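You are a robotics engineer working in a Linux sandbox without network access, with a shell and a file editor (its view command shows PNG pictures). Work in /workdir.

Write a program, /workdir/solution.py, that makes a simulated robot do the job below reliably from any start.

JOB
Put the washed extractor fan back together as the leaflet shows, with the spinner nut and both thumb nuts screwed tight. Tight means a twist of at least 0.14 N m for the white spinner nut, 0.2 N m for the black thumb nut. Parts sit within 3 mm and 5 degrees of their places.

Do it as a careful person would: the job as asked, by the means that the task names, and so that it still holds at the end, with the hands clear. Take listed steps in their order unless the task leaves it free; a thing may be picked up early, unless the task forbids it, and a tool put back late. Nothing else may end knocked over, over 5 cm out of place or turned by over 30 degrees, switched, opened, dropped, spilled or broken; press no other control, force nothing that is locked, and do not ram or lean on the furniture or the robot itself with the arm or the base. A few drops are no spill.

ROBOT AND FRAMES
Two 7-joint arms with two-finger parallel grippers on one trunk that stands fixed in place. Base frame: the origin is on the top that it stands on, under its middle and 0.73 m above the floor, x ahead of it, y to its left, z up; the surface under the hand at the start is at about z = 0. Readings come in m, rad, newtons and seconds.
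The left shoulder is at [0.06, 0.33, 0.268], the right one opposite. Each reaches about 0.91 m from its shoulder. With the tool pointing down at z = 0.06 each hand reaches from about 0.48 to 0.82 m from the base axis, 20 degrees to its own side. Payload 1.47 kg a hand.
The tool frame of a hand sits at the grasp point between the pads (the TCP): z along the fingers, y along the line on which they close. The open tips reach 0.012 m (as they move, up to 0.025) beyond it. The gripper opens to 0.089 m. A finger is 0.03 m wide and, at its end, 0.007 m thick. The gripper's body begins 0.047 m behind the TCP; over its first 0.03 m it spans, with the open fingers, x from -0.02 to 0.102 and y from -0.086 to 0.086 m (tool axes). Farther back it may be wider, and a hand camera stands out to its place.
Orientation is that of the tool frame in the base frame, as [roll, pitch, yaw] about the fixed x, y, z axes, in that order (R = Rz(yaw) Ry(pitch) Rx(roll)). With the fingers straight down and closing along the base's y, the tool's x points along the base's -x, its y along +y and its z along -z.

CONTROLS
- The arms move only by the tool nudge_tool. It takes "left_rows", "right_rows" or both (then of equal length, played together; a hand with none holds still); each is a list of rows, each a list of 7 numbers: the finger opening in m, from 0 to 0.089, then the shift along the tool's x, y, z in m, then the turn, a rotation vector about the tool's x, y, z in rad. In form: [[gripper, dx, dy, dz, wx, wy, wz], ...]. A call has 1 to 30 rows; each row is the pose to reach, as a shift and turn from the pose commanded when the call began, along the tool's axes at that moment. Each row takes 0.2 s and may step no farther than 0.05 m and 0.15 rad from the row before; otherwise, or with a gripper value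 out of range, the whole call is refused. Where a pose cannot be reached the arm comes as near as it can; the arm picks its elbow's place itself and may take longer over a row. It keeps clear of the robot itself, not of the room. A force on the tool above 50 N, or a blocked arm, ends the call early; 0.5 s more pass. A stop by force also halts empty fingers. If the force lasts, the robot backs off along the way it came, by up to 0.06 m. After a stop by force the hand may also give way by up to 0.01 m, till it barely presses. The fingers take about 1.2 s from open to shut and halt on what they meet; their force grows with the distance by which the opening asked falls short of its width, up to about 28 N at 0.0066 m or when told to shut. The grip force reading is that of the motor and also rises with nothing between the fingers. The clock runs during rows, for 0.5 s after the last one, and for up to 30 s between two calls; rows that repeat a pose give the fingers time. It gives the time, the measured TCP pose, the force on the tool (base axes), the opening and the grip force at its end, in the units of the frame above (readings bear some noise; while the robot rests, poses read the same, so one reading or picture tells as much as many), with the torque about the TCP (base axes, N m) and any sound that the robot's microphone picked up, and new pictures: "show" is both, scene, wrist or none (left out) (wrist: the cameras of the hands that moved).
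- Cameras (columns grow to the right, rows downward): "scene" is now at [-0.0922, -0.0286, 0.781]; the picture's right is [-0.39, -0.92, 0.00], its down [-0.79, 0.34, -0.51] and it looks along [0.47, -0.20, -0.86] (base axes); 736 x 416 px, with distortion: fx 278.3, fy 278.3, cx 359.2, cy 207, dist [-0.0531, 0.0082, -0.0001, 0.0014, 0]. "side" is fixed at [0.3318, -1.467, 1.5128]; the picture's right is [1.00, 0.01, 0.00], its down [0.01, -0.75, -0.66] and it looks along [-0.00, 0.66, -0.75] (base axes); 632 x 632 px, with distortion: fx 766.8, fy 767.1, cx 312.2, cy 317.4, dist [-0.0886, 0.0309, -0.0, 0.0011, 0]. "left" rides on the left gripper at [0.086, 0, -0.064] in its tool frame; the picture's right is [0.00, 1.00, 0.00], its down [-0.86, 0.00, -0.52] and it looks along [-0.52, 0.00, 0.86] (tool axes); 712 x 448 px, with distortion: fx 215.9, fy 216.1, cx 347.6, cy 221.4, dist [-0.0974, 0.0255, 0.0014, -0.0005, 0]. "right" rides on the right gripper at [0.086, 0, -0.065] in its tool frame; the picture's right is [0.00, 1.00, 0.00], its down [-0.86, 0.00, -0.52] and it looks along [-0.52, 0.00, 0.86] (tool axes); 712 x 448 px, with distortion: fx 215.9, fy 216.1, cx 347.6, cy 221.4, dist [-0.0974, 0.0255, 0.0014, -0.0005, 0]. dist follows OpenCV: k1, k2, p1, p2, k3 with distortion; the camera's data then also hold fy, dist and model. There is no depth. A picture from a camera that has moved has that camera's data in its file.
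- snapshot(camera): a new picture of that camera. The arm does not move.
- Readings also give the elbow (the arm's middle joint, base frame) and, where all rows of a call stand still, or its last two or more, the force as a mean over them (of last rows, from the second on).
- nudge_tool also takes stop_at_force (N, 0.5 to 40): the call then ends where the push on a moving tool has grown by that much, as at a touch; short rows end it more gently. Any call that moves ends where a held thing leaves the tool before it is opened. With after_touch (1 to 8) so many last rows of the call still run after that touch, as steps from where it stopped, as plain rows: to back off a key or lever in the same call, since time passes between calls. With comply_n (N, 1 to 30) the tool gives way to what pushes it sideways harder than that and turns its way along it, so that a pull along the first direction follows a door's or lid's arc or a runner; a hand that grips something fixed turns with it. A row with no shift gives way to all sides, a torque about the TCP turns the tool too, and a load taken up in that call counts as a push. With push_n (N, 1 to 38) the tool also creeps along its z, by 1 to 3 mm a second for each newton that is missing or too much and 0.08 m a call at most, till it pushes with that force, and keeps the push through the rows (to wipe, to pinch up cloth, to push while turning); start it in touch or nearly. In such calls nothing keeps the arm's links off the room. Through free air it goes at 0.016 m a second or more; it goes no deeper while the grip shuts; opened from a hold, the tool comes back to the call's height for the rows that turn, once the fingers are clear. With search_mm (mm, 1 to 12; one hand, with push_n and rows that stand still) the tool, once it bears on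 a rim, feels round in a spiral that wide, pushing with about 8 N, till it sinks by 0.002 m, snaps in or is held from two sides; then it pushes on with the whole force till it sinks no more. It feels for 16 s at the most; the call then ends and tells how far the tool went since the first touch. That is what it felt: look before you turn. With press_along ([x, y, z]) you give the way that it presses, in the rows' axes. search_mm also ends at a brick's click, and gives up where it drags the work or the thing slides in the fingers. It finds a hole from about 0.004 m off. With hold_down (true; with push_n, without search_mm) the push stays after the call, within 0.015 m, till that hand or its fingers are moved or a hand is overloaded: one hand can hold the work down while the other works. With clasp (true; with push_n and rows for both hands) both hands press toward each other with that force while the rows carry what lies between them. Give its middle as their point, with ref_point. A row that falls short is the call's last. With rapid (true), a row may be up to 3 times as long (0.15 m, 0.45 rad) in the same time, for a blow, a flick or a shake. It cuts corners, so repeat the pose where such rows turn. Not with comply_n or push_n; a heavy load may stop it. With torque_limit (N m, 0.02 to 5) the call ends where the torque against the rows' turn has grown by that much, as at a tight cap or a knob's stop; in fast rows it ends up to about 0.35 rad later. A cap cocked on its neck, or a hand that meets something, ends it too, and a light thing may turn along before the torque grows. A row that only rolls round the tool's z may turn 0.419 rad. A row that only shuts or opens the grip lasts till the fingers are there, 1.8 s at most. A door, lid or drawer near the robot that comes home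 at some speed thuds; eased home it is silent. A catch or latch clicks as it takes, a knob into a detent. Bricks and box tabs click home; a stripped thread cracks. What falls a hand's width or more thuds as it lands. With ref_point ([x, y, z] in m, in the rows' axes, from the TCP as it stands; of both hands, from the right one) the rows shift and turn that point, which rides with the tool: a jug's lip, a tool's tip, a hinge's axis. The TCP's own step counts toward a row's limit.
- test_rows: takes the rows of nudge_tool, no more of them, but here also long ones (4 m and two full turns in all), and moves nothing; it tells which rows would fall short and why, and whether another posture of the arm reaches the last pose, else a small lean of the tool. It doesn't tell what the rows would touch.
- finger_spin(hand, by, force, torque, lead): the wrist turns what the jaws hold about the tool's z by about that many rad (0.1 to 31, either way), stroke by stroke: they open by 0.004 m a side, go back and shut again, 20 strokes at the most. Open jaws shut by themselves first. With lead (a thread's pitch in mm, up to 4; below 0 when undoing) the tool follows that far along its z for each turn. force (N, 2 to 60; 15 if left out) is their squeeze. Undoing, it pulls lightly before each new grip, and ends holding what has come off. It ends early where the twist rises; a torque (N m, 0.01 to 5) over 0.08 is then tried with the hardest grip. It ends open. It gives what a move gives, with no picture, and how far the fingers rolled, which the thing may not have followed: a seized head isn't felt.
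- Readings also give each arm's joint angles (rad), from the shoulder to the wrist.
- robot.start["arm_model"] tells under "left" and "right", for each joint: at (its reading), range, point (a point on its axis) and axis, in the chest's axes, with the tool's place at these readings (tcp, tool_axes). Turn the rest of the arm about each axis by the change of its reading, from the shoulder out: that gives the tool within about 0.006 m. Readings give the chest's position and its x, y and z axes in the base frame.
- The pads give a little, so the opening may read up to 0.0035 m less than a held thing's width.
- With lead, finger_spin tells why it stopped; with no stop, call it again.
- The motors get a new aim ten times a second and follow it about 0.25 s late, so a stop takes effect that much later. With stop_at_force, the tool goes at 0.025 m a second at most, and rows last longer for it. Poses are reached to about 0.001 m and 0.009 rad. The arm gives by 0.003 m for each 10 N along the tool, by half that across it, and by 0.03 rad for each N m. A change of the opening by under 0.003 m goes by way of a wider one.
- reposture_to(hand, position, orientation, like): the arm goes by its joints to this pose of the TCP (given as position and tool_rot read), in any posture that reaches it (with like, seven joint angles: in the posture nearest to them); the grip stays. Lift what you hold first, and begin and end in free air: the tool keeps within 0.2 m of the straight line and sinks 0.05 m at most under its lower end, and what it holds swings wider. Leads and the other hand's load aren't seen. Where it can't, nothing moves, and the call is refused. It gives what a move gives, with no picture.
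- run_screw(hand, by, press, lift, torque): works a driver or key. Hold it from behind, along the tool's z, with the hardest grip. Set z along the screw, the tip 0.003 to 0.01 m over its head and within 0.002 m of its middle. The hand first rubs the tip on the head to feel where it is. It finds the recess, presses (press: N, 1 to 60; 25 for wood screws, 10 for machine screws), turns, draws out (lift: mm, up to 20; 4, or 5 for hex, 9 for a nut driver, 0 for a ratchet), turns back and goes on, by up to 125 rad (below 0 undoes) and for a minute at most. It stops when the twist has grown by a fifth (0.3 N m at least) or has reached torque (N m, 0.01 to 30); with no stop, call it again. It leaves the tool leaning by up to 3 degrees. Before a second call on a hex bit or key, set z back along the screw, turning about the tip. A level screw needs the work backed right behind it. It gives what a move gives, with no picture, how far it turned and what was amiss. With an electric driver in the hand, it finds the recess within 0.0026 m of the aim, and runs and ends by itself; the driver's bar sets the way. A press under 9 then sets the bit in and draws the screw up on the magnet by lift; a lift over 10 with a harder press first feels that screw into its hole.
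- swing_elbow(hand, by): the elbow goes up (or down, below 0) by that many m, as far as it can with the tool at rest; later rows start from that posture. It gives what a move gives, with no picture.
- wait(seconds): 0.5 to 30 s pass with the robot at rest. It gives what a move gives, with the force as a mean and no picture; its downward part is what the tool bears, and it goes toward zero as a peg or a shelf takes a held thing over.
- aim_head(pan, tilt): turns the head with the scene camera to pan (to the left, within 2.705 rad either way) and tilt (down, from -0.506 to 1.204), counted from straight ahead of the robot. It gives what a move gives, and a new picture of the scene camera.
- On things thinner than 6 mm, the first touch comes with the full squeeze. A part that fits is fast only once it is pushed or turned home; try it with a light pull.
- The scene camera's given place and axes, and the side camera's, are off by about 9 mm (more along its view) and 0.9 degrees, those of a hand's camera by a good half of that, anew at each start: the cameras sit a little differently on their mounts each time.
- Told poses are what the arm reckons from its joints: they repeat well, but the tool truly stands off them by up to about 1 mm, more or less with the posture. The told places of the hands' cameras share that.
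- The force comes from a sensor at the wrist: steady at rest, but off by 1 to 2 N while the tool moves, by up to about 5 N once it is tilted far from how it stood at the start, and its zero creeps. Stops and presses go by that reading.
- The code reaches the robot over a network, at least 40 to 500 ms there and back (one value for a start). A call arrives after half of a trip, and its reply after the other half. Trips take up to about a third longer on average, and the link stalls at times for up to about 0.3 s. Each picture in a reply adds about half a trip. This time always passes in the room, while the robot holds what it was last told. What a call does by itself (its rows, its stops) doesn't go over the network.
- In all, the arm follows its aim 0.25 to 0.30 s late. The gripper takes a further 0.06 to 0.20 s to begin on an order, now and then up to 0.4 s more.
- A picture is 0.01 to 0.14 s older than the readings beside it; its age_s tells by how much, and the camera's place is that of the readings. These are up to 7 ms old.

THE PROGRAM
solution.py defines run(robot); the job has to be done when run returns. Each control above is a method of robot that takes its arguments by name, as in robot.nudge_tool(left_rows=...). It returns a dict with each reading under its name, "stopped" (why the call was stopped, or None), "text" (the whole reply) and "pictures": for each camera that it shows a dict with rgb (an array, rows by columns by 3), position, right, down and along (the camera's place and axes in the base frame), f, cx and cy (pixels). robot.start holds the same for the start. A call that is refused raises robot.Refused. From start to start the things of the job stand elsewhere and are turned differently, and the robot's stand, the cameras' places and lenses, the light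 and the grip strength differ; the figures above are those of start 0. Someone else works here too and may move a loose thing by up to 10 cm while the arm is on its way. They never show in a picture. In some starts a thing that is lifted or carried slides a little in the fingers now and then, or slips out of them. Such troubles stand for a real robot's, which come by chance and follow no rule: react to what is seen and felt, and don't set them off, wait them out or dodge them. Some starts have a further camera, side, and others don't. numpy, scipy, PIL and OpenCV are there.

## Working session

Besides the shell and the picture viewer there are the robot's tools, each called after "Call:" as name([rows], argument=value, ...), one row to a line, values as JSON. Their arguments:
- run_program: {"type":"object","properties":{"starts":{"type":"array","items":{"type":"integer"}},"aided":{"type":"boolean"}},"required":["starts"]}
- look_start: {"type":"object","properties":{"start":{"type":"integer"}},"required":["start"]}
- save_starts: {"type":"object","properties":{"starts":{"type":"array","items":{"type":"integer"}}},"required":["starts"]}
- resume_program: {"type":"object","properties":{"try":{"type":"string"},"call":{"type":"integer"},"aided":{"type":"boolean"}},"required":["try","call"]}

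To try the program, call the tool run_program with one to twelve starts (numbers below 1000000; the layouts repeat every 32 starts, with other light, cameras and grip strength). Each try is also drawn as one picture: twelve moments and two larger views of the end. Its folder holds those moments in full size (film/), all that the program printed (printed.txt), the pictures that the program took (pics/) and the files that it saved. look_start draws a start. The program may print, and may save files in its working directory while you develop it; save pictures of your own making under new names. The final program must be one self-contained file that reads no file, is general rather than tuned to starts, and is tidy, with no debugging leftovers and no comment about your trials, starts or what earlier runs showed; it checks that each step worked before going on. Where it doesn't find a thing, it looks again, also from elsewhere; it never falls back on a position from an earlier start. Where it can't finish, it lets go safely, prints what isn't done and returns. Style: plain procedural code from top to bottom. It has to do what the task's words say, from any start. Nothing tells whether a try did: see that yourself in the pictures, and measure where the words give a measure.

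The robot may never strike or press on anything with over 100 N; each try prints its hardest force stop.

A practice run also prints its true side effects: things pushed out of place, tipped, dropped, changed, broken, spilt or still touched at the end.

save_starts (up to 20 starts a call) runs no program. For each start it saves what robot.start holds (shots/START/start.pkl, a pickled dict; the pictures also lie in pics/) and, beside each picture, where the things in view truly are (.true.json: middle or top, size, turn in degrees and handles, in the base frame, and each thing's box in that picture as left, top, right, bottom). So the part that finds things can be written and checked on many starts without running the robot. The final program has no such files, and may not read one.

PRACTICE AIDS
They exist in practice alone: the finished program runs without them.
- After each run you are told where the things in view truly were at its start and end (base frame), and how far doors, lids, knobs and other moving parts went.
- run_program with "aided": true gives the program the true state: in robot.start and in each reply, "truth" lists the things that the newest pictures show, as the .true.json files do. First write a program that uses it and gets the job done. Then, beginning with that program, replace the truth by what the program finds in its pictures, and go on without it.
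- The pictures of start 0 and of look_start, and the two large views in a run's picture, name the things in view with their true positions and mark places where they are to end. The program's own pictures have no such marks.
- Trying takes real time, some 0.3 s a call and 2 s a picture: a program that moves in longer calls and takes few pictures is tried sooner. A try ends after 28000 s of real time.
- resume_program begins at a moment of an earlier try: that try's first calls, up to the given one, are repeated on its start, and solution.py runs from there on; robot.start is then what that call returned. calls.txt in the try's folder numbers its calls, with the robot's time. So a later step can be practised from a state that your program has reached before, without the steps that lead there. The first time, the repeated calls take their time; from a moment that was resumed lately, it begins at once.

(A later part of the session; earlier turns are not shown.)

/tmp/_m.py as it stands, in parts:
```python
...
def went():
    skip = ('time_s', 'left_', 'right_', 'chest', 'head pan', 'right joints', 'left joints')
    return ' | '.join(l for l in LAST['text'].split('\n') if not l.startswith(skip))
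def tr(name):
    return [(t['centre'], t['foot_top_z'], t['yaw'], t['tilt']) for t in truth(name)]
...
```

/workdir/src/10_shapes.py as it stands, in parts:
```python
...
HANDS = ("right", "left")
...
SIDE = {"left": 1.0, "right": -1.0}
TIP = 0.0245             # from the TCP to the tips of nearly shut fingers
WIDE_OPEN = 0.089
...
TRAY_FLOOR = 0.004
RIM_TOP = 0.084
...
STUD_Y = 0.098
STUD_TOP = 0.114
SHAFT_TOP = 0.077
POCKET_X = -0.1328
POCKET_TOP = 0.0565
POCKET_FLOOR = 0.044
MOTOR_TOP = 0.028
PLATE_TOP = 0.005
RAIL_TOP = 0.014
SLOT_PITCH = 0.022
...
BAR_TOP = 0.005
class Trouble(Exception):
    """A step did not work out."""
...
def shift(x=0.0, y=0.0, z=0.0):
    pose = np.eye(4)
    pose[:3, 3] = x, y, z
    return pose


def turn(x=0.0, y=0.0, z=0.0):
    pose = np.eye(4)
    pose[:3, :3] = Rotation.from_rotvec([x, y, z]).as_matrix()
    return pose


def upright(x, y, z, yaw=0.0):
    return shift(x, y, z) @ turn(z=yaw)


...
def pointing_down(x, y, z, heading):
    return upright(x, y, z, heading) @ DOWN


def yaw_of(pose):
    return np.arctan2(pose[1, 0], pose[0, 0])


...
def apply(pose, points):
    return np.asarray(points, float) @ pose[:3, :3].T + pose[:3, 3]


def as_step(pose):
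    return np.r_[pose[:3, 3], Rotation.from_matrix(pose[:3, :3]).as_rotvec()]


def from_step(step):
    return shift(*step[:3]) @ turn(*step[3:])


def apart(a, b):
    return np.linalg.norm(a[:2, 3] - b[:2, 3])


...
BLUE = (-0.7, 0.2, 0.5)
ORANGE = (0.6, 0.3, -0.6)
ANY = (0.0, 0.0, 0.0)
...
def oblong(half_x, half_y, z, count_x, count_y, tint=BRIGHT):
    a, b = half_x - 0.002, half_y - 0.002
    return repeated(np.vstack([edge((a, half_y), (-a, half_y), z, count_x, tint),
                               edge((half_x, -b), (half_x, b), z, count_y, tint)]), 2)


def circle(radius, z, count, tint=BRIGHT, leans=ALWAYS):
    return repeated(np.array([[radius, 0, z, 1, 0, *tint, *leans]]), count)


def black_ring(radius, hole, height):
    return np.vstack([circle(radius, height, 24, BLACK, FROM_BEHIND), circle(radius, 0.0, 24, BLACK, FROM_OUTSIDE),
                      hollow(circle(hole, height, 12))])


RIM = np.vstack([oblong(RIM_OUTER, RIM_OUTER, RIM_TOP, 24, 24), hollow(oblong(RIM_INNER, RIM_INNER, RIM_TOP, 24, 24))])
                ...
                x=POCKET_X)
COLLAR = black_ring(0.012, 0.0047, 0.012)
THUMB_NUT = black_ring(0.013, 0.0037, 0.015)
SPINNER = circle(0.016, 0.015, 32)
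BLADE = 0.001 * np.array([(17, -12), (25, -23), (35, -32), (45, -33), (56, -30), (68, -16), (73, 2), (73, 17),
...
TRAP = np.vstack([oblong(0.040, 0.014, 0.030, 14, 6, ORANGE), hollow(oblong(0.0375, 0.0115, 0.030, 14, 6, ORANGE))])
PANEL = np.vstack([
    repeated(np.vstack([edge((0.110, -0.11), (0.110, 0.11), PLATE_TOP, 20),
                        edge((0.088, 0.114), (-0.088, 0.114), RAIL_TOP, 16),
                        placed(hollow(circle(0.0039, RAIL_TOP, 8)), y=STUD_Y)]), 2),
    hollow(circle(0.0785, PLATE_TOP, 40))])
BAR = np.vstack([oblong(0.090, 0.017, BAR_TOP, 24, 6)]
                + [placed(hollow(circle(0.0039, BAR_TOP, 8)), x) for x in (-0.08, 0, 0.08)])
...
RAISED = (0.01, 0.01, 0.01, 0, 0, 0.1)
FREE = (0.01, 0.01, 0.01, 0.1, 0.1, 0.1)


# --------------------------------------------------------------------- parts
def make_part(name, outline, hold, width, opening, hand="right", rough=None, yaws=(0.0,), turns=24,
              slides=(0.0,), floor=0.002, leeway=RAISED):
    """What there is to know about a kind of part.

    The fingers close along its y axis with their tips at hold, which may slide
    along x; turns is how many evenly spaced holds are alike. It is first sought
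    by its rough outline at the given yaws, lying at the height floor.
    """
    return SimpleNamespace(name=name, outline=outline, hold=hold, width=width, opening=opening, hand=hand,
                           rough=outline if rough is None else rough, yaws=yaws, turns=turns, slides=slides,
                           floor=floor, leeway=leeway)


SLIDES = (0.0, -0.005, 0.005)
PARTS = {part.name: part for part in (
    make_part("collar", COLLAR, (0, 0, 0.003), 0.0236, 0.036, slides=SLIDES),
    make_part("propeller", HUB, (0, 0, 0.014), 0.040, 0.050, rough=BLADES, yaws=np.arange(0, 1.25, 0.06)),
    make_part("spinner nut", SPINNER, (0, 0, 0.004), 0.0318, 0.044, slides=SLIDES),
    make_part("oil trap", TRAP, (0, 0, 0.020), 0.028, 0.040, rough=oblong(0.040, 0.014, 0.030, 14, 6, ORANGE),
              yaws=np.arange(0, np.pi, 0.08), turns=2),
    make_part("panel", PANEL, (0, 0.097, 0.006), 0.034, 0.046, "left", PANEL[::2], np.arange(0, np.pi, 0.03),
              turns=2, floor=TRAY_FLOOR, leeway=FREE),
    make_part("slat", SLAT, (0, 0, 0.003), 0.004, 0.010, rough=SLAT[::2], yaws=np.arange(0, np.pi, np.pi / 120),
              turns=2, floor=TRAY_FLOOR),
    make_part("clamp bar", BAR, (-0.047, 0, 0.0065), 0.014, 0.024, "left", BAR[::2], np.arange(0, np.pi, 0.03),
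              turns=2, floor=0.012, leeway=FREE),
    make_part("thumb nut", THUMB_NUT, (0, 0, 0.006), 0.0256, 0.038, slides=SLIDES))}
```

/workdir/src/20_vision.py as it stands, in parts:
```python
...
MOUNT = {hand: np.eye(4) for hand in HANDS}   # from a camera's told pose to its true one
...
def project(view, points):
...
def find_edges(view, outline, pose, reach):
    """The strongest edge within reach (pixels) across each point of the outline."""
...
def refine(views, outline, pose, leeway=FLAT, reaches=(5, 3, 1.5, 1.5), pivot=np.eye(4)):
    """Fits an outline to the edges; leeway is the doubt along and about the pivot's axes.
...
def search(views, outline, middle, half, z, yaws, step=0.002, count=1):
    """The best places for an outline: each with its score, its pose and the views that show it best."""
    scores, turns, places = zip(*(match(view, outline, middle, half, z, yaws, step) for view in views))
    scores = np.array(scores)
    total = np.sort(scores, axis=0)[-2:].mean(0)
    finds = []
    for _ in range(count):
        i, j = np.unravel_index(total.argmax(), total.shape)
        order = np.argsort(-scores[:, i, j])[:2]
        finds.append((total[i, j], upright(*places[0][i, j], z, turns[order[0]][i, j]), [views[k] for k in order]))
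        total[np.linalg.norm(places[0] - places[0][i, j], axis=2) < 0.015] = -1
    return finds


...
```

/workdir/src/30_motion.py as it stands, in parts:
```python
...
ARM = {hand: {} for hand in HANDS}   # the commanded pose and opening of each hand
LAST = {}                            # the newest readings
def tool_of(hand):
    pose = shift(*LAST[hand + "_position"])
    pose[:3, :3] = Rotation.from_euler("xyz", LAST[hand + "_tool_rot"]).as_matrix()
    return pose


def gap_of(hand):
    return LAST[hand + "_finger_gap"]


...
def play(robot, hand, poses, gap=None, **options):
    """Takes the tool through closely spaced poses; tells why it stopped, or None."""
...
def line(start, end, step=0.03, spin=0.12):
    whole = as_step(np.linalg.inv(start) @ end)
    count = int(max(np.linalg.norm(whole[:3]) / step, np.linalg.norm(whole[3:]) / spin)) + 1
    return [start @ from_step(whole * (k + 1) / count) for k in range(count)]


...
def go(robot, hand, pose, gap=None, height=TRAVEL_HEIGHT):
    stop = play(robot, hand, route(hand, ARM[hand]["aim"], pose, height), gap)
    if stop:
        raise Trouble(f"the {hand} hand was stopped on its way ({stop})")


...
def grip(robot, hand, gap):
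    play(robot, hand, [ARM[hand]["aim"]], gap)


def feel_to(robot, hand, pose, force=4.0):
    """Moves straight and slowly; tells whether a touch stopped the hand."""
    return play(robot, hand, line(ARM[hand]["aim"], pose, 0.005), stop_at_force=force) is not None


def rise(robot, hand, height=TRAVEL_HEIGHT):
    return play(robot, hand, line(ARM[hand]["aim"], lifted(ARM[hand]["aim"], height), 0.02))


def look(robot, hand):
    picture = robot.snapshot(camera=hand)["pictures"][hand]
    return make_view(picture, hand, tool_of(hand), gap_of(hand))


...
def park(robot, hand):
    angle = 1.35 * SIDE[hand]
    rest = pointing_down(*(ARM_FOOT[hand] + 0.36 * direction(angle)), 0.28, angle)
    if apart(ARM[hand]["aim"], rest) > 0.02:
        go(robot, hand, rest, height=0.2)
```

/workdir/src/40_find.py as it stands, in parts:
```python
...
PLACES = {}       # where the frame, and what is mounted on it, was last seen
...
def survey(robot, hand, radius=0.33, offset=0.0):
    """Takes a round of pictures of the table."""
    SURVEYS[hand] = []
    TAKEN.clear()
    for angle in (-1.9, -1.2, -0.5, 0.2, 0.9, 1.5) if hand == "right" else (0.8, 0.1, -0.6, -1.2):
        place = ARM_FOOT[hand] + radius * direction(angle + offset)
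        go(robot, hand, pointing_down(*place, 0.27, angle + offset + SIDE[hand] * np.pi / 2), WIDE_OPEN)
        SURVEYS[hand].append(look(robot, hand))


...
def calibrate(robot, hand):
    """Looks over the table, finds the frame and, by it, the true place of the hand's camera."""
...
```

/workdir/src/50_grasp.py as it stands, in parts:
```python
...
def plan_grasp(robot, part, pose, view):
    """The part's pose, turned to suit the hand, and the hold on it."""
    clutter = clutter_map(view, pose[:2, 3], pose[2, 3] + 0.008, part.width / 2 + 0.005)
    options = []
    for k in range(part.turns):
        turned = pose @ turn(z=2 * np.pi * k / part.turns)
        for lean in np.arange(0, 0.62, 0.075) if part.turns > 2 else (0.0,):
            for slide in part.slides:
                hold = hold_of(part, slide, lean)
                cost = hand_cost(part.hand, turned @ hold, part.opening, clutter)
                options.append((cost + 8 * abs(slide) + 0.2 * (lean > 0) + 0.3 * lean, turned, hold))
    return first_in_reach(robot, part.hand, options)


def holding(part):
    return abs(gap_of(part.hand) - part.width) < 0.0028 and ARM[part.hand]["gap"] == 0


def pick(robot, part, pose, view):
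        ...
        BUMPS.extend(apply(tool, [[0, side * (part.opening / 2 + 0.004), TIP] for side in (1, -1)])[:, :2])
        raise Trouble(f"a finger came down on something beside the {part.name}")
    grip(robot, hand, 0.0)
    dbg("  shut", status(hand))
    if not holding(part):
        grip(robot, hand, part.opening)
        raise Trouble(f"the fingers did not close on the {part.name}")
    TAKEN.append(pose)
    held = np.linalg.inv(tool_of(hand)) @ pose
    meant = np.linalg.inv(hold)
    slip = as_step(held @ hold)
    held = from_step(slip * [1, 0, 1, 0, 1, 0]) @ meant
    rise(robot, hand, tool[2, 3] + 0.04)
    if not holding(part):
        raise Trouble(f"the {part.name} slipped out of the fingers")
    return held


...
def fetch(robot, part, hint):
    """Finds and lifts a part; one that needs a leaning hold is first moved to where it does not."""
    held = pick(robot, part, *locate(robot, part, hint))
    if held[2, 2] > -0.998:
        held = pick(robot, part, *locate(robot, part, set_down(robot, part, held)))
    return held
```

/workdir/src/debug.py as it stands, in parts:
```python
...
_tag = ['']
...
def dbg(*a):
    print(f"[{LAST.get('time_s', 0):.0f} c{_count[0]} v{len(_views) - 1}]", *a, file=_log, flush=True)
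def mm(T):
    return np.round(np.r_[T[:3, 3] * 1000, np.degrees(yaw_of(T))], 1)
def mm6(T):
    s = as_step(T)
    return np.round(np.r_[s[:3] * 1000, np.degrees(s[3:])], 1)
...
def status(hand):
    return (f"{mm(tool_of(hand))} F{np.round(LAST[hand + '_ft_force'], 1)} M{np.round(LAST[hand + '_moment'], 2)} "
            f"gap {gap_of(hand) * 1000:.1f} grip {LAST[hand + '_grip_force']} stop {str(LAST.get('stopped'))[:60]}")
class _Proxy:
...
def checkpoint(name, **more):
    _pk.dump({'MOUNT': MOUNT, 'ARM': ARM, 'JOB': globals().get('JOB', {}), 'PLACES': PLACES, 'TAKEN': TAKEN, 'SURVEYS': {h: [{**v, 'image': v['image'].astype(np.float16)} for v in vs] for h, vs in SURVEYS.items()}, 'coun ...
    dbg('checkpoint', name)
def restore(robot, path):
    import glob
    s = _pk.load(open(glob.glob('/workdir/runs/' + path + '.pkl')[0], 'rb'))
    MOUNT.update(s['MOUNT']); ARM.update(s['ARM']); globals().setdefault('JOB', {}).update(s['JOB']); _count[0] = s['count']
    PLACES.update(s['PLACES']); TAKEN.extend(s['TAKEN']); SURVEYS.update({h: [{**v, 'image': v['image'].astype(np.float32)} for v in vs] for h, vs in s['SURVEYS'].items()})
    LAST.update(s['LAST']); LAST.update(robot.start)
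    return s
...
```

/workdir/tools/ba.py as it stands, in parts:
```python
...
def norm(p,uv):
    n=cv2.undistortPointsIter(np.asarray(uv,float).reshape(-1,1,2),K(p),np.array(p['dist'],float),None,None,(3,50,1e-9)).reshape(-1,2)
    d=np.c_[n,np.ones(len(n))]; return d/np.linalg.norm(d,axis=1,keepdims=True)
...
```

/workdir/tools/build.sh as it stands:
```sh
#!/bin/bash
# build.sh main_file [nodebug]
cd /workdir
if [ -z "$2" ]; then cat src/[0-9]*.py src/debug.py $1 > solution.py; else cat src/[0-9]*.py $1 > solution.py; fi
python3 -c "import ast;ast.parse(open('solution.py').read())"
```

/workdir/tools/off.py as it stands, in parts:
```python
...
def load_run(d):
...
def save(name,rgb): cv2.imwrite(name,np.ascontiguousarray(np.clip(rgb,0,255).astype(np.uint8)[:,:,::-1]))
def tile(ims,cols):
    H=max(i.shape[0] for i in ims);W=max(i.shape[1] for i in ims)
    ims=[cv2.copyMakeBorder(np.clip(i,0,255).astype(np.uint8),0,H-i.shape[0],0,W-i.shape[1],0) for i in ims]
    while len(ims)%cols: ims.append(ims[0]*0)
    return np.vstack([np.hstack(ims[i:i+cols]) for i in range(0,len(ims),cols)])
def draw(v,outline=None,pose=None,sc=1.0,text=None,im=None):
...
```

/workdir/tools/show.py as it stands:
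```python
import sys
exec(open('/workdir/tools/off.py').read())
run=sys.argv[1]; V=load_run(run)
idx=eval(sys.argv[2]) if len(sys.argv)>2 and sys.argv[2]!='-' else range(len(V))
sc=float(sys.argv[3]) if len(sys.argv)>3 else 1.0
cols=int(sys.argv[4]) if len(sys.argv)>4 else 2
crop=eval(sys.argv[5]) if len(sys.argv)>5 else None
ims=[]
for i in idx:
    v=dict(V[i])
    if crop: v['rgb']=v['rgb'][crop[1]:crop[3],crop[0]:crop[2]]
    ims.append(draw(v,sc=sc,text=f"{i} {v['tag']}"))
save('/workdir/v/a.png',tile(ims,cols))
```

```bash
cd /workdir; for s in 12 14 19 26; do echo == $s; grep -v 'spot .* 0\.[0-4][0-9]* 0\.[0-4][0-9]*$' runs/024_start$s/log.txt | grep -v 'likely\|spot slat' | cut -c1-200; done
```

```text
== 12
[44 c25 v10] frame right [ 328.6 -199.7    0.     0.1] [ 1.6 -1.2 14.  -0.1  0.8  0.4]
[44 c25 v10] checkpoint cal
[51 c27 v11]   spot collar 0.77 [ 114.1 -247.2    2.    -0.7] 0.86 0.28
[51 c29 v11]   choice 0.65 [ 114.1 -247.2    2.   104.3] [ 17.3   0.  -30.7   0.  -30.1  -0. ] of 7
[59 c32 v12]   hover [ 112.6 -248.6   -0.6   94. ] 0.75 truth [([114, -248], [0, 12], -40.0, 0)]
[70 c35 v13]   spot propeller 0.81 [ 263.  -414.8    1.1   -0. ] 0.88 0.0
[70 c36 v13]   choice 0.6 [ 263.  -414.8    1.1  -75. ] [  0.    0.  -38.5   0.    0.    0. ] of 126
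[74 c38 v14]   hover [ 262.6 -415.5    4.1  -77.5] 0.67 truth [([266, -415], [4, 30], 0.0, 0)]
[78 c40 v15]   spot spinner nut 0.86 [ 406.1 -615.2    5.4   -0. ] 0.97 0.0
[78 c41 v15]   choice 0.02 [ 406.1 -615.2    5.4 -165. ] [  0.    0.  -28.5   0.    0.    0. ] of 594
[83 c43 v16]   hover [ 406.6 -614.5    1.  -164.8] 0.62 truth [([407, -614], [4, 24], 31.0, 0)]
[89 c45 v17]   spot oil trap 0.7 [  64.7 -527.3   -1.5   74.8] 0.74 0.0
[89 c45 v17]   spot oil trap 0.44 [  59.7 -545.8   -2.3   74.9] 0.5 0.0
[89 c46 v17]   choice 0.51 [  64.7 -527.3   -1.5 -105.2] [  0.    0.  -44.5   0.    0.    0. ] of 1
[93 c48 v18]   hover [  64.9 -527.2   -1.  -105.4] 0.65 truth [([65, -527], [0, 30], 165.0, 0)]
[99 c50 v19]   spot thumb nut 0.78 [ 369.3 -411.6    2.    -3.6] 0.67 0.42
[99 c50 v19]   spot thumb nut 0.74 [ 367.7 -492.     2.     1.2] 0.53 0.36
[99 c51 v19]   choice 0.16 [ 369.3 -411.6    2.   -93.6] [  0.    0.  -30.5   0.    0.    0. ] of 393
[103 c53 v20]   hover [ 368.6 -412.3    2.9  -93.4] 0.53 truth [([367, -492], [4, 19], 106.0, 0)]
[113 c56 v21]   choice 0.47 [ 333.7 -590.7    2.3  -90. ] [  0.    0.  -27.5   0.    0.    0. ] of 2
[117 c58 v22]   hover [ 333.3 -590.3    4.7  -90. ] 0.89 truth [([334, -590], [4, 23], 0.0, 0)]
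== 14
[47 c25 v10] frame right [ 329.5 -199.4    0.    -0.1] [-2.3  1.1 10.6  0.1 -0.1 -0.1]
[47 c25 v10] checkpoint cal
[58 c28 v11]   spot collar 0.77 [ 403.6 -369.     2.     0. ] 0.86 0.75
[58 c29 v11]   choice 0.03 [ 403.6 -369.     2.   -90. ] [  0.    0.  -27.5   0.    0.    0. ] of 255
[61 c31 v12]   hover [ 403.6 -369.5    4.6  -98.7] 0.78 truth [([403, -370], [4, 16], 0.0, 0)]
[66 c33 v13]   spot propeller 0.81 [ 263.5 -414.     0.2   -0. ] 0.77 0.0
[66 c34 v13]   choice 0.59 [ 263.5 -414.     0.2  -15. ] [  0.    0.  -38.5   0.    0.    0. ] of 126
[72 c36 v14]   hover [ 263.6 -414.7    4.   -11. ] 0.69 truth [([266, -415], [4, 30], 0.0, 0)]
[78 c38 v15]   spot spinner nut 0.87 [ 136.9 -398.3    3.2    0. ] 0.91 0.0
[78 c39 v15]   choice 0.6 [ 136.9 -398.3    3.2  -60. ] [ 10.7   0.  -30.6   0.  -25.8  -0. ] of 62
[83 c41 v16]   hover [ 134.8 -395.3   -2.2  -59.8] 0.56 truth [([134, -396], [0, 20], -55.0, 0)]
[139 c69 v29]   spot oil trap 0.57 [ 406.  -624.1    3.1   89.7] 0.78 0.0
[139 c70 v29]   choice 0.37 [ 406.  -624.1    3.1  -90.3] [  0.    0.  -44.5   0.    0.    0. ] of 2
[143 c72 v30]   hover [ 405.8 -623.7    3.1  -90.1] 0.57 truth [([405, -625], [4, 34], 0.0, 0)]
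[148 c74 v31]   spot thumb nut 0.76 [ 404.6 -537.9    2.    -0.1] 0.56 0.39
[148 c75 v31]   choice 0.03 [ 404.6 -537.9    2.   -90.1] [  0.    0.  -30.5   0.    0.    0. ] of 567
[152 c77 v32]   hover [ 403.6 -538.3    4.7  -85. ] 0.58 truth [([151, -492], [0, 15], 27.0, 0)]
[162 c80 v33]   choice 0.53 [ 247.  -590.     2.6  -90. ] [  0.    0.  -27.5   0.    0.    0. ] of 2
[167 c82 v34]   hover [ 246.9 -589.3    3.   -90.1] 0.89 truth [([246, -590], [4, 23], 0.0, 0)]
== 19
[50 c26 v10] frame right [329.2 100.8   0.   -0.2] [-2.2 -2.9  4.2 -0.4 -0.4  0.8]
[50 c26 v10] checkpoint cal
[56 c28 v11]   spot collar 0.76 [  84.5 -222.7    2.    -0. ] 0.42 0.64
[59 c30 v12]   spot collar 0.7 [398.3 -47.6   2.    0. ] 0.86 0.53
[59 c31 v12]   choice 0.25 [398.3 -47.6   2.  -90. ] [  5.    0.  -27.5   0.    0.    0. ] of 142
[64 c33 v13]   hover [398.4 -48.    4.6 -88.7] 0.75 truth [([398, -49], [4, 16], 143.0, 0)]
[69 c35 v14]   spot propeller 0.81 [ 263.4 -113.6    1.2   -0. ] 0.92 0.0
[69 c36 v14]   choice 0.58 [ 263.4 -113.6    1.2  -15. ] [  0.    0.  -38.5   0.    0.    0. ] of 136
[73 c38 v15]   hover [ 264.1 -114.     4.8   -5.7] 0.9 truth [([266, -115], [4, 30], 0.0, 0)]
[78 c40 v16]   spot spinner nut 0.85 [ 521.9 -334.9    2.1    0. ] 0.94 0.0
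[78 c41 v16]   choice 0.01 [ 521.9 -334.9    2.1  -60. ] [  0.    0.  -28.5   0.    0.    0. ] of 567
[82 c43 v17]   hover [ 521.9 -334.1   -0.8  -59.8] 0.62 truth [([520, -334], [0, 20], 27.0, 0)]
[87 c45 v18]   spot oil trap 0.61 [ 391.8 -283.2    2.3  130.7] 0.89 0.0
[87 c46 v18]   choice 0.34 [ 391.8 -283.2    2.3  -49.3] [  0.    0.  -44.5   0.    0.    0. ] of 2
[91 c48 v19]   hover [ 391.8 -282.8    3.2  -49.3] 0.74 truth [([391, -284], [4, 34], 221.0, 0)]
[96 c50 v20]   spot thumb nut 0.74 [  84.3 -220.5    2.     0.1] 0.61 0.39
[96 c57 v20]   choice 0.49 [  84.3 -220.5    2.    75.1] [ 10.7   0.  -30.6   0.  -25.8  -0. ] of 83
[104 c59 v21]   hover [  83.7 -222.1   -0.7   74.8] 0.47 truth [([84, -222], [0, 15], -31.0, 0)]
[118 c63 v22]   choice 0.46 [ 313.4 -289.3    2.8  -90.3] [  0.    0.  -27.5   0.    0.    0. ] of 2
[121 c65 v23]   hover [ 313.5 -289.1    4.7  -90.3] 0.93 truth [([312, -290], [4, 23], 0.0, 0)]
== 26
[44 c25 v10] frame right [ 329.7 -200.7    0.     0.2] [-4.2 -1.1  6.2 -0.   0.6 -0. ]
[44 c25 v10] checkpoint cal
[50 c27 v11]   spot collar 0.75 [ 110.9 -191.9    2.   -12.8] 0.92 0.42
[50 c28 v11]   choice 0.44 [ 110.9 -191.9    2.   122.2] [  7.2   0.  -29.8   0.  -17.2  -0. ] of 69
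[58 c31 v12]   hover [ 110.1 -192.7   -0.8  112.7] 0.89 truth [([109, -192], [0, 12], 101.0, 0)]
[69 c34 v13]   spot propeller 0.82 [ 264.2 -415.2   -0.7   -0. ] 0.9 0.0
[69 c35 v13]   choice 0.59 [ 264.2 -415.2   -0.7  -75. ] [  0.    0.  -38.5   0.    0.    0. ] of 126
[72 c37 v14]   hover [ 264.2 -416.5    4.4  -66.3] 0.85 truth [([266, -415], [4, 30], 0.0, 0)]
[80 c40 v15]   spot spinner nut 0.82 [   5.3 -498.6    0.6   -0. ] 0.97 0.0
[80 c41 v15]   choice 0.25 [   5.3 -498.6    0.6 -150. ] [  1.8   0.  -28.4  -0.   -4.3  -0. ] of 288
[83 c43 v16]   hover [   5.7 -498.1   -1.3 -150. ] 0.69 truth [([6, -495], [0, 20], 84.0, 0)]
[90 c45 v17]   spot oil trap 0.72 [ 508.4 -635.8   -1.3   48.7] 0.8 0.0
[90 c46 v17]   choice 0.36 [ 508.4 -635.8   -1.3 -131.3] [  0.    0.  -44.5   0.    0.    0. ] of 2
[93 c48 v18]   hover [ 508.4 -635.8   -0.5 -131.1] 0.69 truth [([507, -635], [0, 30], -41.0, 0)]
[98 c50 v19]   spot thumb nut 0.75 [ 372.1 -512.3    2.    -0. ] 0.67 0.36
[98 c50 v19]   spot thumb nut 0.73 [ 487.7 -549.     2.    -0.2] 0.67 0.47
[98 c51 v19]   choice 0.13 [ 372.1 -512.3    2.   -30. ] [  0.    0.  -30.5   0.    0.    0. ] of 567
[104 c53 v20]   hover [ 371.5 -513.     4.8  -32.5] 0.61 truth [([370, -512], [4, 19], 224.0, 0)]
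[116 c56 v21]   choice 0.51 [ 313.4 -591.1    3.   -89.8] [  0.    0.  -27.5   0.    0.    0. ] of 2
[120 c58 v22]   hover [ 313.4 -591.1    3.   -89.8] 0.89 truth [([312, -590], [4, 23], 0.0, 0)]
```

```bash
cd /workdir && cat > /tmp/t3.py <<'E'
exec(open('/workdir/tools/off.py').read())
D={'collar':[(12,11,12,(112.6,-248.6,0)),(14,11,12,(403.6,-369.5,4)),(19,12,13,(398.4,-48,4)),(26,11,12,(110.1,-192.7,0))],
'thumb nut':[(12,19,20,(368.6,-412.3,4)),(14,31,32,(403.6,-538.3,4)),(19,20,21,(83.7,-222.1,0)),(26,19,20,(371.5,-513,4))],
'spinner nut':[(12,15,16,(406.6,-614.5,4)),(14,15,16,(134.8,-395.3,0)),(19,16,17,(521.9,-334.1,0)),(26,15,16,(5.7,-498.1,0))]}
ims=[]
RUN={s:load_run(f'024_start{s}') for s in (12,14,19,26)}
for n,L in D.items():
    for s,a,b,p in L:
        V=RUN[s]; MOUNT['right']=V[-1]['mount']; P=upright(*np.array(p)/1000)
        for i in (a,b):
            v=V[i]; sc=3 if i==a else 2.2
            im=draw(v,sc=sc*1.0); 
            o=PARTS[n].outline
            e=find_edges(v,o,P,1.5)
            for q in (project(v,apply(P,e['rows'][:,:3]))+.5)*sc-.5: cv2.circle(im,(int(round(q[0])),int(round(q[1]))),0,(255,0,0),-1)
            c=((project(v,apply(P,[[0,0,.008]]))[0])*sc).astype(int)
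            ims.append(im[max(c[1]-75,0):c[1]+75,c[0]-75:c[0]+75])
save('/workdir/v/a.png',tile(ims,8))
E
python3 /tmp/t3.py
```

```text
(no output)
```

View /workdir/v/a.png

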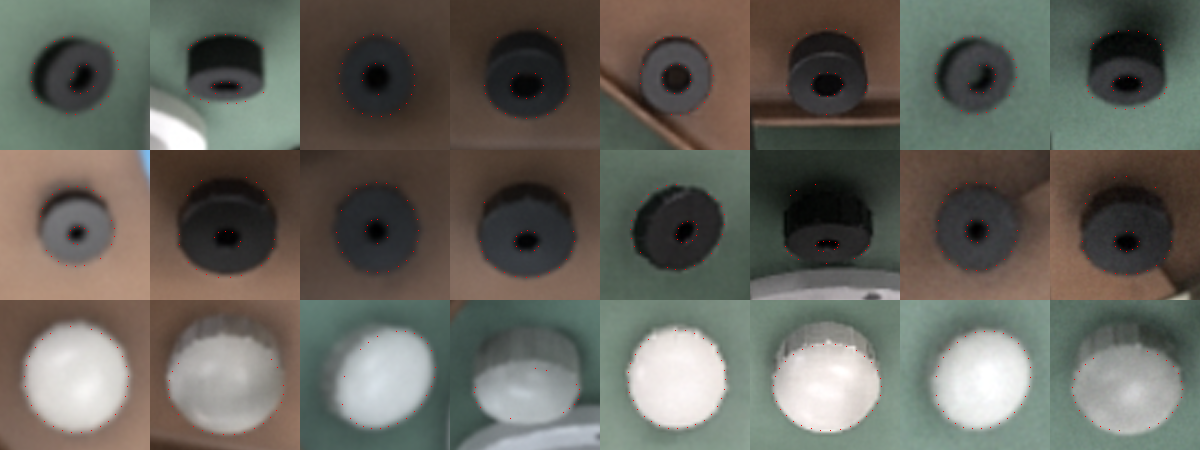

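```bash
cd /workdir && cat > /tmp/t4.py <<'E'
exec(open('/tmp/t3.py').read().split('ims=[]')[0])
RUN={s:load_run(f'024_start{s}') for s in (12,14,19,26)}
def ev(n,o):
    out=[]
    for s,a,b,p in D[n]:
        V=RUN[s]; MOUNT['right']=V[-1]['mount']; P=upright(*np.array(p)/1000)
        q,sh=refine([V[a],V[b]],o,P,(.01,.01,.01,0,0,0),(5,3,1.5,1.5))
        out.append((q[2,3]*1000-p[2],sh,refine([V[a]],o,P,(.01,.01,0,0,0,0))[1]))
    return np.round(np.array(out).T.ravel(),2)
for r in (.0125,.013):
  for h in (.003,.0033,.0037):
    print('nut',r,h,ev('thumb nut',black_ring(r,h,.015)))
for r in (.0117,.012):
  for h in (.0044,.0047):
    print('col',r,h,ev('collar',black_ring(r,h,.012)))
for r in (.015,.0155,.016):
  for z in (.012,.013,.014):
    print('spin',r,z,ev('spinner nut',circle(r,z,32)))
E
python3 /tmp/t4.py; python3 tools/show.py 024_start14 "[1,2,3,29]" 0.8 2
```

```text
nut 0.0125 0.003 [-1.34  1.11 -0.73  1.23  0.39  0.5   0.44  0.58  0.67  0.47  0.61  0.58]
nut 0.0125 0.0033 [-0.2   1.39 -0.79  1.27  0.5   0.47  0.42  0.58  0.64  0.53  0.69  0.53]
nut 0.0125 0.0037 [-0.73  0.98 -0.83  1.22  0.58  0.42  0.31  0.5   0.64  0.53  0.67  0.47]
nut 0.013 0.003 [-0.56  0.25 -0.6   0.82  0.64  0.67  0.56  0.72  0.72  0.83  0.75  0.89]
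nut 0.013 0.0033 [-1.54  0.12 -0.59  0.95  0.58  0.58  0.58  0.72  0.78  0.72  0.75  0.83]
nut 0.013 0.0037 [-1.61  0.57 -0.54  0.96  0.47  0.53  0.5   0.67  0.67  0.69  0.61  0.74]
col 0.0117 0.0044 [-0.63  0.61  0.72 -0.82  0.83  0.83  0.64  0.89  0.89  0.86  0.78  0.92]
col 0.0117 0.0047 [-0.53  0.78  1.02 -0.79  0.81  0.8   0.61  0.83  0.89  0.78  0.78  0.92]
col 0.012 0.0044 [-0.79  0.23  0.24 -0.9   0.69  0.72  0.53  0.81  0.75  0.94  0.89  0.92]
col 0.012 0.0047 [-0.75  0.23  0.43 -0.93  0.75  0.75  0.56  0.78  0.86  0.92  0.86  0.94]
spin 0.015 0.012 [4.26 1.12 4.76 6.31 0.38 0.34 0.47 0.41 0.41 0.41 0.41 0.41]
spin 0.015 0.013 [3.43 4.87 3.45 5.3  0.34 0.47 0.47 0.5  0.41 0.47 0.5  0.59]
spin 0.015 0.014 [2.47 4.28 2.49 4.02 0.38 0.47 0.47 0.47 0.44 0.47 0.44 0.56]
spin 0.0155 0.012 [2.63 0.77 2.43 3.38 0.5  0.41 0.56 0.41 0.62 0.59 0.75 0.78]
spin 0.0155 0.013 [ 1.86 -0.43  1.57  2.1   0.44  0.34  0.53  0.5   0.72  0.5   0.84  0.81]
spin 0.0155 0.014 [0.62 3.91 0.42 1.18 0.44 0.38 0.56 0.5  0.84 0.59 0.88 0.91]
spin 0.016 0.012 [-0.42  0.95  2.48  1.68  0.62  0.59  0.56  0.66  0.94  0.94  0.94  0.94]
spin 0.016 0.013 [-1.44  0.1   1.29  0.75  0.5   0.62  0.75  0.66  0.94  0.94  0.97  0.94]
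spin 0.016 0.014 [-2.4  -0.93  0.22 -0.42  0.53  0.59  0.75  0.69  0.94  0.97  0.97  1.  ]
```

View /workdir/v/a.png

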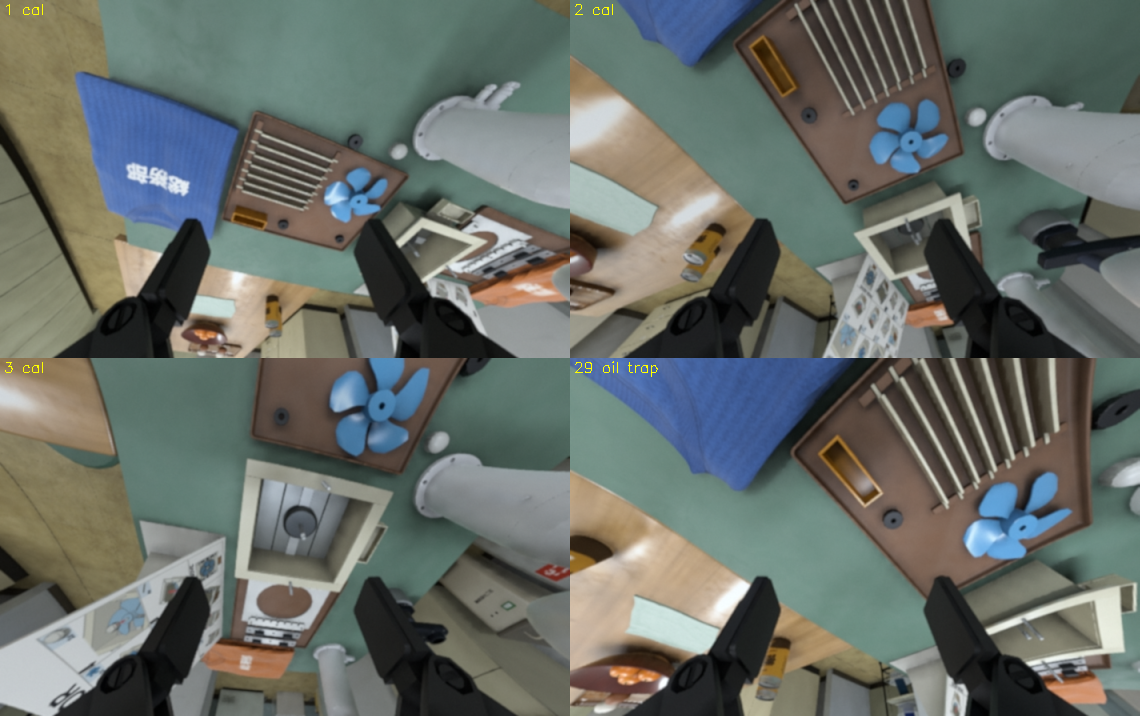

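```bash
cd /workdir && python3 - <<'E'
def sub(f,a,b,n=1):
    s=open(f).read(); assert a in s,(f,a); open(f,'w').write(s.replace(a,b))
f='src/10_shapes.py'
sub(f,"black_ring(0.012, 0.0047, 0.012)","black_ring(0.012, 0.0046, 0.012)")
sub(f,"black_ring(0.013, 0.0037, 0.015)","black_ring(0.013, 0.0031, 0.015)")
sub(f,"circle(0.016, 0.015, 32)","circle(0.016, 0.0135, 32)")
sub(f,"ORANGE = (0.6, 0.3, -0.6)","ORANGE = (0.6, 0.2, -0.7)")
sub(f,'''make_part("oil trap", TRAP, (0, 0, 0.020), 0.028, 0.040, rough=oblong(0.040, 0.014, 0.030, 14, 6, ORANGE),''','''make_part("oil trap", TRAP, (0, 0.01275, 0.016), 0.0025, 0.010, rough=oblong(0.040, 0.014, 0.030, 14, 6, ORANGE),''')
sub(f,"(0, 0, 0.006), 0.0256","(0, 0, 0.007), 0.0256")
sub(f,"FREE = (0.01, 0.01, 0.01, 0.1, 0.1, 0.1)\n","FREE = (0.01, 0.01, 0.01, 0.1, 0.1, 0.1)\nROUND = (0.01, 0.01, 0.01, 0, 0, 0)\n")
sub(f,"floor=0.002, leeway=RAISED","floor=0.002, leeway=ROUND")
sub(f,"yaws=np.arange(0, np.pi, 0.08), turns=2)","yaws=np.arange(0, np.pi, 0.08), turns=2, leeway=RAISED)")
sub(f,"turns=2, floor=TRAY_FLOOR),","turns=2, floor=TRAY_FLOOR, leeway=RAISED),")
f='src/20_vision.py'
sub(f,"total = np.sort(scores, axis=0)[-2:].mean(0)","ranked = np.sort(scores, axis=0)[-2:]\n    total = 0.65 * ranked[-1] + 0.35 * ranked[0]")
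sub(f,"order = np.argsort(-scores[:, i, j])[:2]","order = [k for k in np.argsort(-scores[:, i, j])[:2] if scores[k, i, j] >= min(0.7 * ranked[-1, i, j], ranked[-1, i, j])]")
f='src/40_find.py'
sub(f,"(-1.9, -1.2, -0.5, 0.2, 0.9, 1.5) if hand == \"right\" else (0.8, 0.1, -0.6, -1.2)","np.arange(-2.0, 1.6, 0.5) if hand == \"right\" else np.arange(1.0, -1.3, -0.55)")
f='src/50_grasp.py'
sub(f,"""    return abs(gap_of(part.hand) - part.width) < 0.0028 and ARM[part.hand]["gap"] == 0""","""    return ARM[part.hand]["gap"] == 0 and -min(0.003, 0.6 * part.width) < gap_of(part.hand) - part.width < 0.002""")
sub(f,"pose[2, 3] + 0.008, part.width / 2 + 0.005)","pose[2, 3] + 0.008, part.width / 2 + 0.005 if part.turns > 2 else 0.1)")
sub(f,"""    held = np.linalg.inv(tool_of(hand)) @ pose
    meant = np.linalg.inv(hold)
    slip = as_step(held @ hold)
    held = from_step(slip * [1, 0, 1, 0, 1, 0]) @ meant
""","""    slip = as_step(np.linalg.inv(tool_of(hand)) @ tool)
    held = from_step(slip * [1, 0, 1, 0, 1, 0]) @ np.linalg.inv(hold)
""")
E
cat > src/60_fit.py <<'E'


# ------------------------------------------------------------------- fitting

TARGETS = {"frame": RIM, "panel": PANEL, "left bar": BAR, "right bar": BAR}


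def track(view, target, outline=None):
    """Updates the place of the fan from a view of one of its parts; tells whether it had stayed put."""
    old = PLACES[target]
    outline = TARGETS[target] if outline is None else outline
    pose, share = refine([view], outline, old)
    dbg("  track", target, mm(pose), round(share, 2), "truth", tr("frame"))
    if share < 0.35:
        yaws = yaw_of(old) + np.arange(-0.6, 0.6, 0.03)
        pose, share = refine([view], outline, search([view], outline, old[:2, 3], 0.12, old[2, 3], yaws)[0][1])
    if share < 0.35:
        raise Trouble(f"the {target} is not where it was")
    for name in PLACES:
        PLACES[name] = pose @ np.linalg.inv(old) @ PLACES[name]
    return apart(pose, old) < 0.01


def in_hand(view, part, held):
    """How the part really lies in the fingers, in which it may have slid or swung."""
    pivot = np.linalg.inv(held) @ shift(z=TIP - 0.005)
    still = refine([view], part.outline, view["tool"] @ held, (0.0001,) * 6, (1.5,))[1]
    pose, share = refine([view], part.outline, view["tool"] @ held, (0.002, 0.0003, 0.002, 0.01 * (part.leeway == FREE), 0.05, 0.005), pivot=pivot)
    seen = np.linalg.inv(view["tool"]) @ pose
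    dbg("  in hand", mm6(np.linalg.inv(pivot) @ np.linalg.inv(held) @ seen @ pivot), round(still, 2), round(share, 2), "nominal", mm(view["tool"] @ held), "truth", tr(part.name, pose), "gap", gap_of(part.hand))
    return seen if part.leeway == FREE and share > 0.5 else held


def bring_over(robot, part, held, target, seat, entry):
    """Carries a part to just above its seat and has a look at both."""
    for _ in range(3):
        aside = shift(y=-0.06, z=0.015) if part.name == "panel" else shift()
        go(robot, part.hand, shift(z=entry + 0.014) @ PLACES[target] @ aside @ seat @ np.linalg.inv(held))
        if not holding(part):
            raise Trouble(f"the {part.name} slipped out of the fingers")
        view = look(robot, part.hand)
        if track(view, target, RIM[RIM[:, 1] > 0.07] if part.name == "panel" else None):
            return in_hand(view, part, held)
    raise Trouble(f"the {target} does not stay put")


def settle(robot, hand, tool, points):
    """Works the tool to a pose as closely as the joints allow, judged at the given points of it."""
    play(robot, hand, line(ARM[hand]["aim"], tool, 0.015))
    errors = []
    for k in range(6):
        error = np.linalg.norm((apply(tool, points) - apply(tool_of(hand), points))[:, :2], axis=1).max()
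        errors.append(round(error * 1000, 2))
        if error < 0.0004 + 0.00006 * k:
            break
        play(robot, hand, [ARM[hand]["aim"] @ from_step(0.6 * as_step(np.linalg.inv(tool_of(hand)) @ tool))])
    dbg("  settle", errors)


def lower_into(robot, part, held, seat, entry, enough):
    """Lowers a part, feeling for the way where it catches, till it is at most so much above its seat."""
    hand = part.hand

    def above():
        return (tool_of(hand) @ held)[2, 3] - seat[2, 3]

    settle(robot, hand, shift(z=entry + 0.003) @ seat @ np.linalg.inv(held), apply(held, part.ends))
    feel_to(robot, hand, shift(z=-above() - 0.002) @ ARM[hand]["aim"], 3.0)
    dbg("  lowered", round(above() * 1000, 1), status(hand))
    searches = 0
    for _ in range(6):
        before = above()
        if before < enough or not holding(part):
            break
        play(robot, hand, [ARM[hand]["aim"]] * 6, push_n=4)
        dbg("  pushed", round(above() * 1000, 1), status(hand))
        if above() > max(before - 0.0015, enough):
            if searches == 2:
                break
            searches += 1
            play(robot, hand, [ARM[hand]["aim"]] * 3, push_n=6, search_mm=1.5 + searches)
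            dbg("  searched", round(above() * 1000, 1), status(hand), went()[:60])
    if not holding(part):
        raise Trouble(f"the {part.name} slipped out of the fingers")
    if above() >= enough:
        raise Trouble(f"the {part.name} does not go into its place")


def start_thread(robot, part, held):
    """Gives a nut its first turn and tries it with a light pull."""
    hand = part.hand
    axis = upright(*(ARM[hand]["aim"] @ held)[:3, 3])
    play(robot, hand, [axis @ turn(z=-0.125 * k) @ np.linalg.inv(axis) @ ARM[hand]["aim"] for k in range(1, 17)],
         push_n=3)
    dbg("  turned", mm(tool_of(hand) @ held), status(hand))
    caught = feel_to(robot, hand, shift(z=0.004) @ ARM[hand]["aim"], 2.5)
    dbg("  pulled", mm(tool_of(hand) @ held), status(hand))
    if not caught:
        raise Trouble(f"the {part.name} has not caught its thread")


def screw_down(robot, part, held, seat, lead, torque):
    """Spins a started nut down till the twist has twice risen to the torque."""
    hand = part.hand
    nut = tool_of(hand) @ held
    middle = (nut[:2, 3] + seat[:2, 3]) / 2
    lowest = seat[2, 3] + 0.007 + TIP
    grip(robot, hand, part.width + 0.010)
    settle(robot, hand, pointing_down(*middle, lowest + part.thread, yaw_of(nut)), np.zeros((1, 3)))
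    tight = 0
    for _ in range(8):
        room = (tool_of(hand)[2, 3] - lowest) * 2000 * np.pi / lead
        follow = {"by": float(min(room, 31)), "lead": lead} if room > 4 and not tight else {"by": 6.0, "lead": 0.01}
        LAST.update(robot.finger_spin(hand=hand, force=15, torque=torque, **follow))
        ARM[hand].update(aim=tool_of(hand), gap=gap_of(hand))
        dbg("  spun", follow, status(hand), went())
        tight = tight + 1 if "rose to the torque" in str(LAST["stopped"]) else 0
        if tight == 2:
            return
    raise Trouble(f"the {part.name} does not come tight")


def check_seat(robot, part, seat):
    """Looks whether a part that was let go lies in its seat; gives its pose."""
    rise(robot, part.hand, max(tool_of(part.hand)[2, 3] + 0.045, 0.13))
    view = look(robot, part.hand)
    leeway = (0.0003, 0.0003, 0.01, 0, 0, 0) if part.turns > 2 else FREE
    pose, share = refine([view], part.outline, seat, leeway)
    dbg("  check", mm6(np.linalg.inv(seat) @ pose), round(share, 2), "truth", tr(part.name, pose))
    return refine([view], part.outline, seat)[0]


def install(robot, name, target, seat, entry, enough, thread=None):
    """Fetches a part and fits it at a seat that is given in the target's axes."""
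    part, hint, held = PARTS[name], None, None
    _tag[0] = name
    for attempt in range(5):
        try:
            dbg("INSTALL", name, attempt)
            if not holding(part):
                held = fetch(robot, part, hint)
            held = bring_over(robot, part, held, target, seat, entry)
            place = PLACES[target] @ seat
            lower_into(robot, part, held, place, entry, enough)
            if thread:
                start_thread(robot, part, held)
                screw_down(robot, part, held, place, *thread)
            else:
                grip(robot, part.hand, part.opening)
            return check_seat(robot, part, place)
        except Trouble as trouble:
            print(f"{trouble}; trying again")
            dbg("TROUBLE", trouble, status(part.hand), tr(name))
            hint = tool_of(part.hand) @ shift(z=TIP)
            rise(robot, part.hand)
    raise Trouble(f"the {name} is not in place")
E
python3 - <<'E'
def sub(f,a,b,n=1):
    s=open(f).read(); assert a in s,(f,a); open(f,'w').write(s.replace(a,b))
f='/workdir/src/10_shapes.py'
sub(f,"floor=0.002, leeway=ROUND):","floor=0.002, leeway=ROUND, end=(0, 0, 0), thread=0.0):")
sub(f,"floor=floor, leeway=leeway)","floor=floor, leeway=leeway, ends=np.outer([1, -1], end), thread=thread)")
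sub(f,"0.0318, 0.044, slides=SLIDES)","0.0318, 0.044, slides=SLIDES, thread=0.0072)")
sub(f,"0.0256, 0.038, slides=SLIDES)","0.0256, 0.038, slides=SLIDES, thread=0.0057)")
sub(f,"turns=2, leeway=RAISED)","turns=2, leeway=RAISED, end=(0.04, 0, 0))")
sub(f,"turns=2, floor=TRAY_FLOOR, leeway=FREE)","turns=2, floor=TRAY_FLOOR, leeway=FREE, end=(0, STUD_Y, 0))")
sub(f,"turns=2, floor=TRAY_FLOOR, leeway=RAISED)","turns=2, floor=TRAY_FLOOR, leeway=RAISED, end=(0.084, 0, 0))")
sub(f,"floor=0.012, leeway=FREE)","floor=0.012, leeway=FREE, end=(0.08, 0, 0))")
E
cat > src/main_full.py <<'E'


# ------------------------------------------------------------------- the job

def assemble(robot, first=0):
    def step(k):
        if k >= first: checkpoint(str(k))
        return k >= first
    if step(0):
        for hand in HANDS:
            park(robot, hand)
        calibrate(robot, "right")
    if step(1): install(robot, "collar", "frame", upright(0, 0, MOTOR_TOP), SHAFT_TOP - MOTOR_TOP, 0.002)
    if step(2): install(robot, "propeller", "frame", upright(0, 0, 0.040), SHAFT_TOP - 0.040, 0.002)
    if step(3): install(robot, "spinner nut", "frame", upright(0, 0, 0.066, 0.8), SHAFT_TOP - 0.066, 0.009, (1.25, 0.2))
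    if step(4): install(robot, "oil trap", "frame", upright(POCKET_X, 0, POCKET_FLOOR, np.pi / 2), POCKET_TOP - POCKET_FLOOR, 0.002)
    if step(5):
        park(robot, "right")
        calibrate(robot, "left")
    if step(6):
        PLACES["panel"] = install(robot, "panel", "frame", upright(0, 0, RIM_TOP), STUD_TOP - RIM_TOP, 0.002)
        park(robot, "left")
    for k in range(7):
        if step(7 + k): install(robot, "slat", "panel", upright((3 - k) * SLOT_PITCH, 0, PLATE_TOP, -np.pi / 2), 0.009, 0.0015)
    if step(14): park(robot, "right")
    for k, side in enumerate(HANDS):
        if step(15 + k): PLACES[side + " bar"] = install(robot, "clamp bar", "panel", upright(0, SIDE[side] * STUD_Y, RAIL_TOP), 0.016, 0.002)
    if step(17): park(robot, "left")
    for k, side in enumerate(HANDS):
        if step(18 + k): install(robot, "thumb nut", side + " bar", upright(0, 0, BAR_TOP, 0.8), 0.011, 0.008, (1.0, 0.27))
    park(robot, "right")


RESUME = None


def run(robot):
    robot = _Proxy(robot)
    LAST.update(robot.start)
    for hand in HANDS:
        ARM[hand].update(aim=tool_of(hand), gap=WIDE_OPEN)
    if RESUME: restore(robot, f'{RESUME[0]}/ck_{RESUME[1]}')
    try:
        assemble(robot, RESUME[1] if RESUME else 0)
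    except Trouble as trouble:
        print("Not done:", trouble)
E
cat > tools/full.sh <<'E'
#!/bin/bash
# full.sh [RUN STEP]
cd /workdir
if [ -n "$1" ]; then sed "s/^RESUME = None/RESUME = ('$1', $2)/" src/main_full.py > /tmp/_m.py; grep "checkpoint $2\$" runs/$1/log.txt; else cp src/main_full.py /tmp/_m.py; fi
tools/build.sh /tmp/_m.py
E
cat > tools/lg.sh <<'E'
#!/bin/bash
d=$(ls -d /workdir/runs/$1* | head -1)
grep -v 'checkpoint\|likely\|  spot' $d/log.txt | sed 's/np.float64//g; s/stop stopped in row/stop/; s/(right hand)//g; s/(left hand)//g; s/the [a-z]* tool went since the first touch//; s/| stopped.*//; s/: the force on the tool chang.*/force/; s/ stop None//; s/ grip [0-9.]*//; s/ M\[[^]]*\]//; s/  */ /g; s/\[ /[/g; s/ \]/]/g; s/, /,/g' | cut -c1-${2:-220}; cat $d/printed.txt
E
chmod +x tools/*.sh; tools/full.sh
```

```text
(no output)
```

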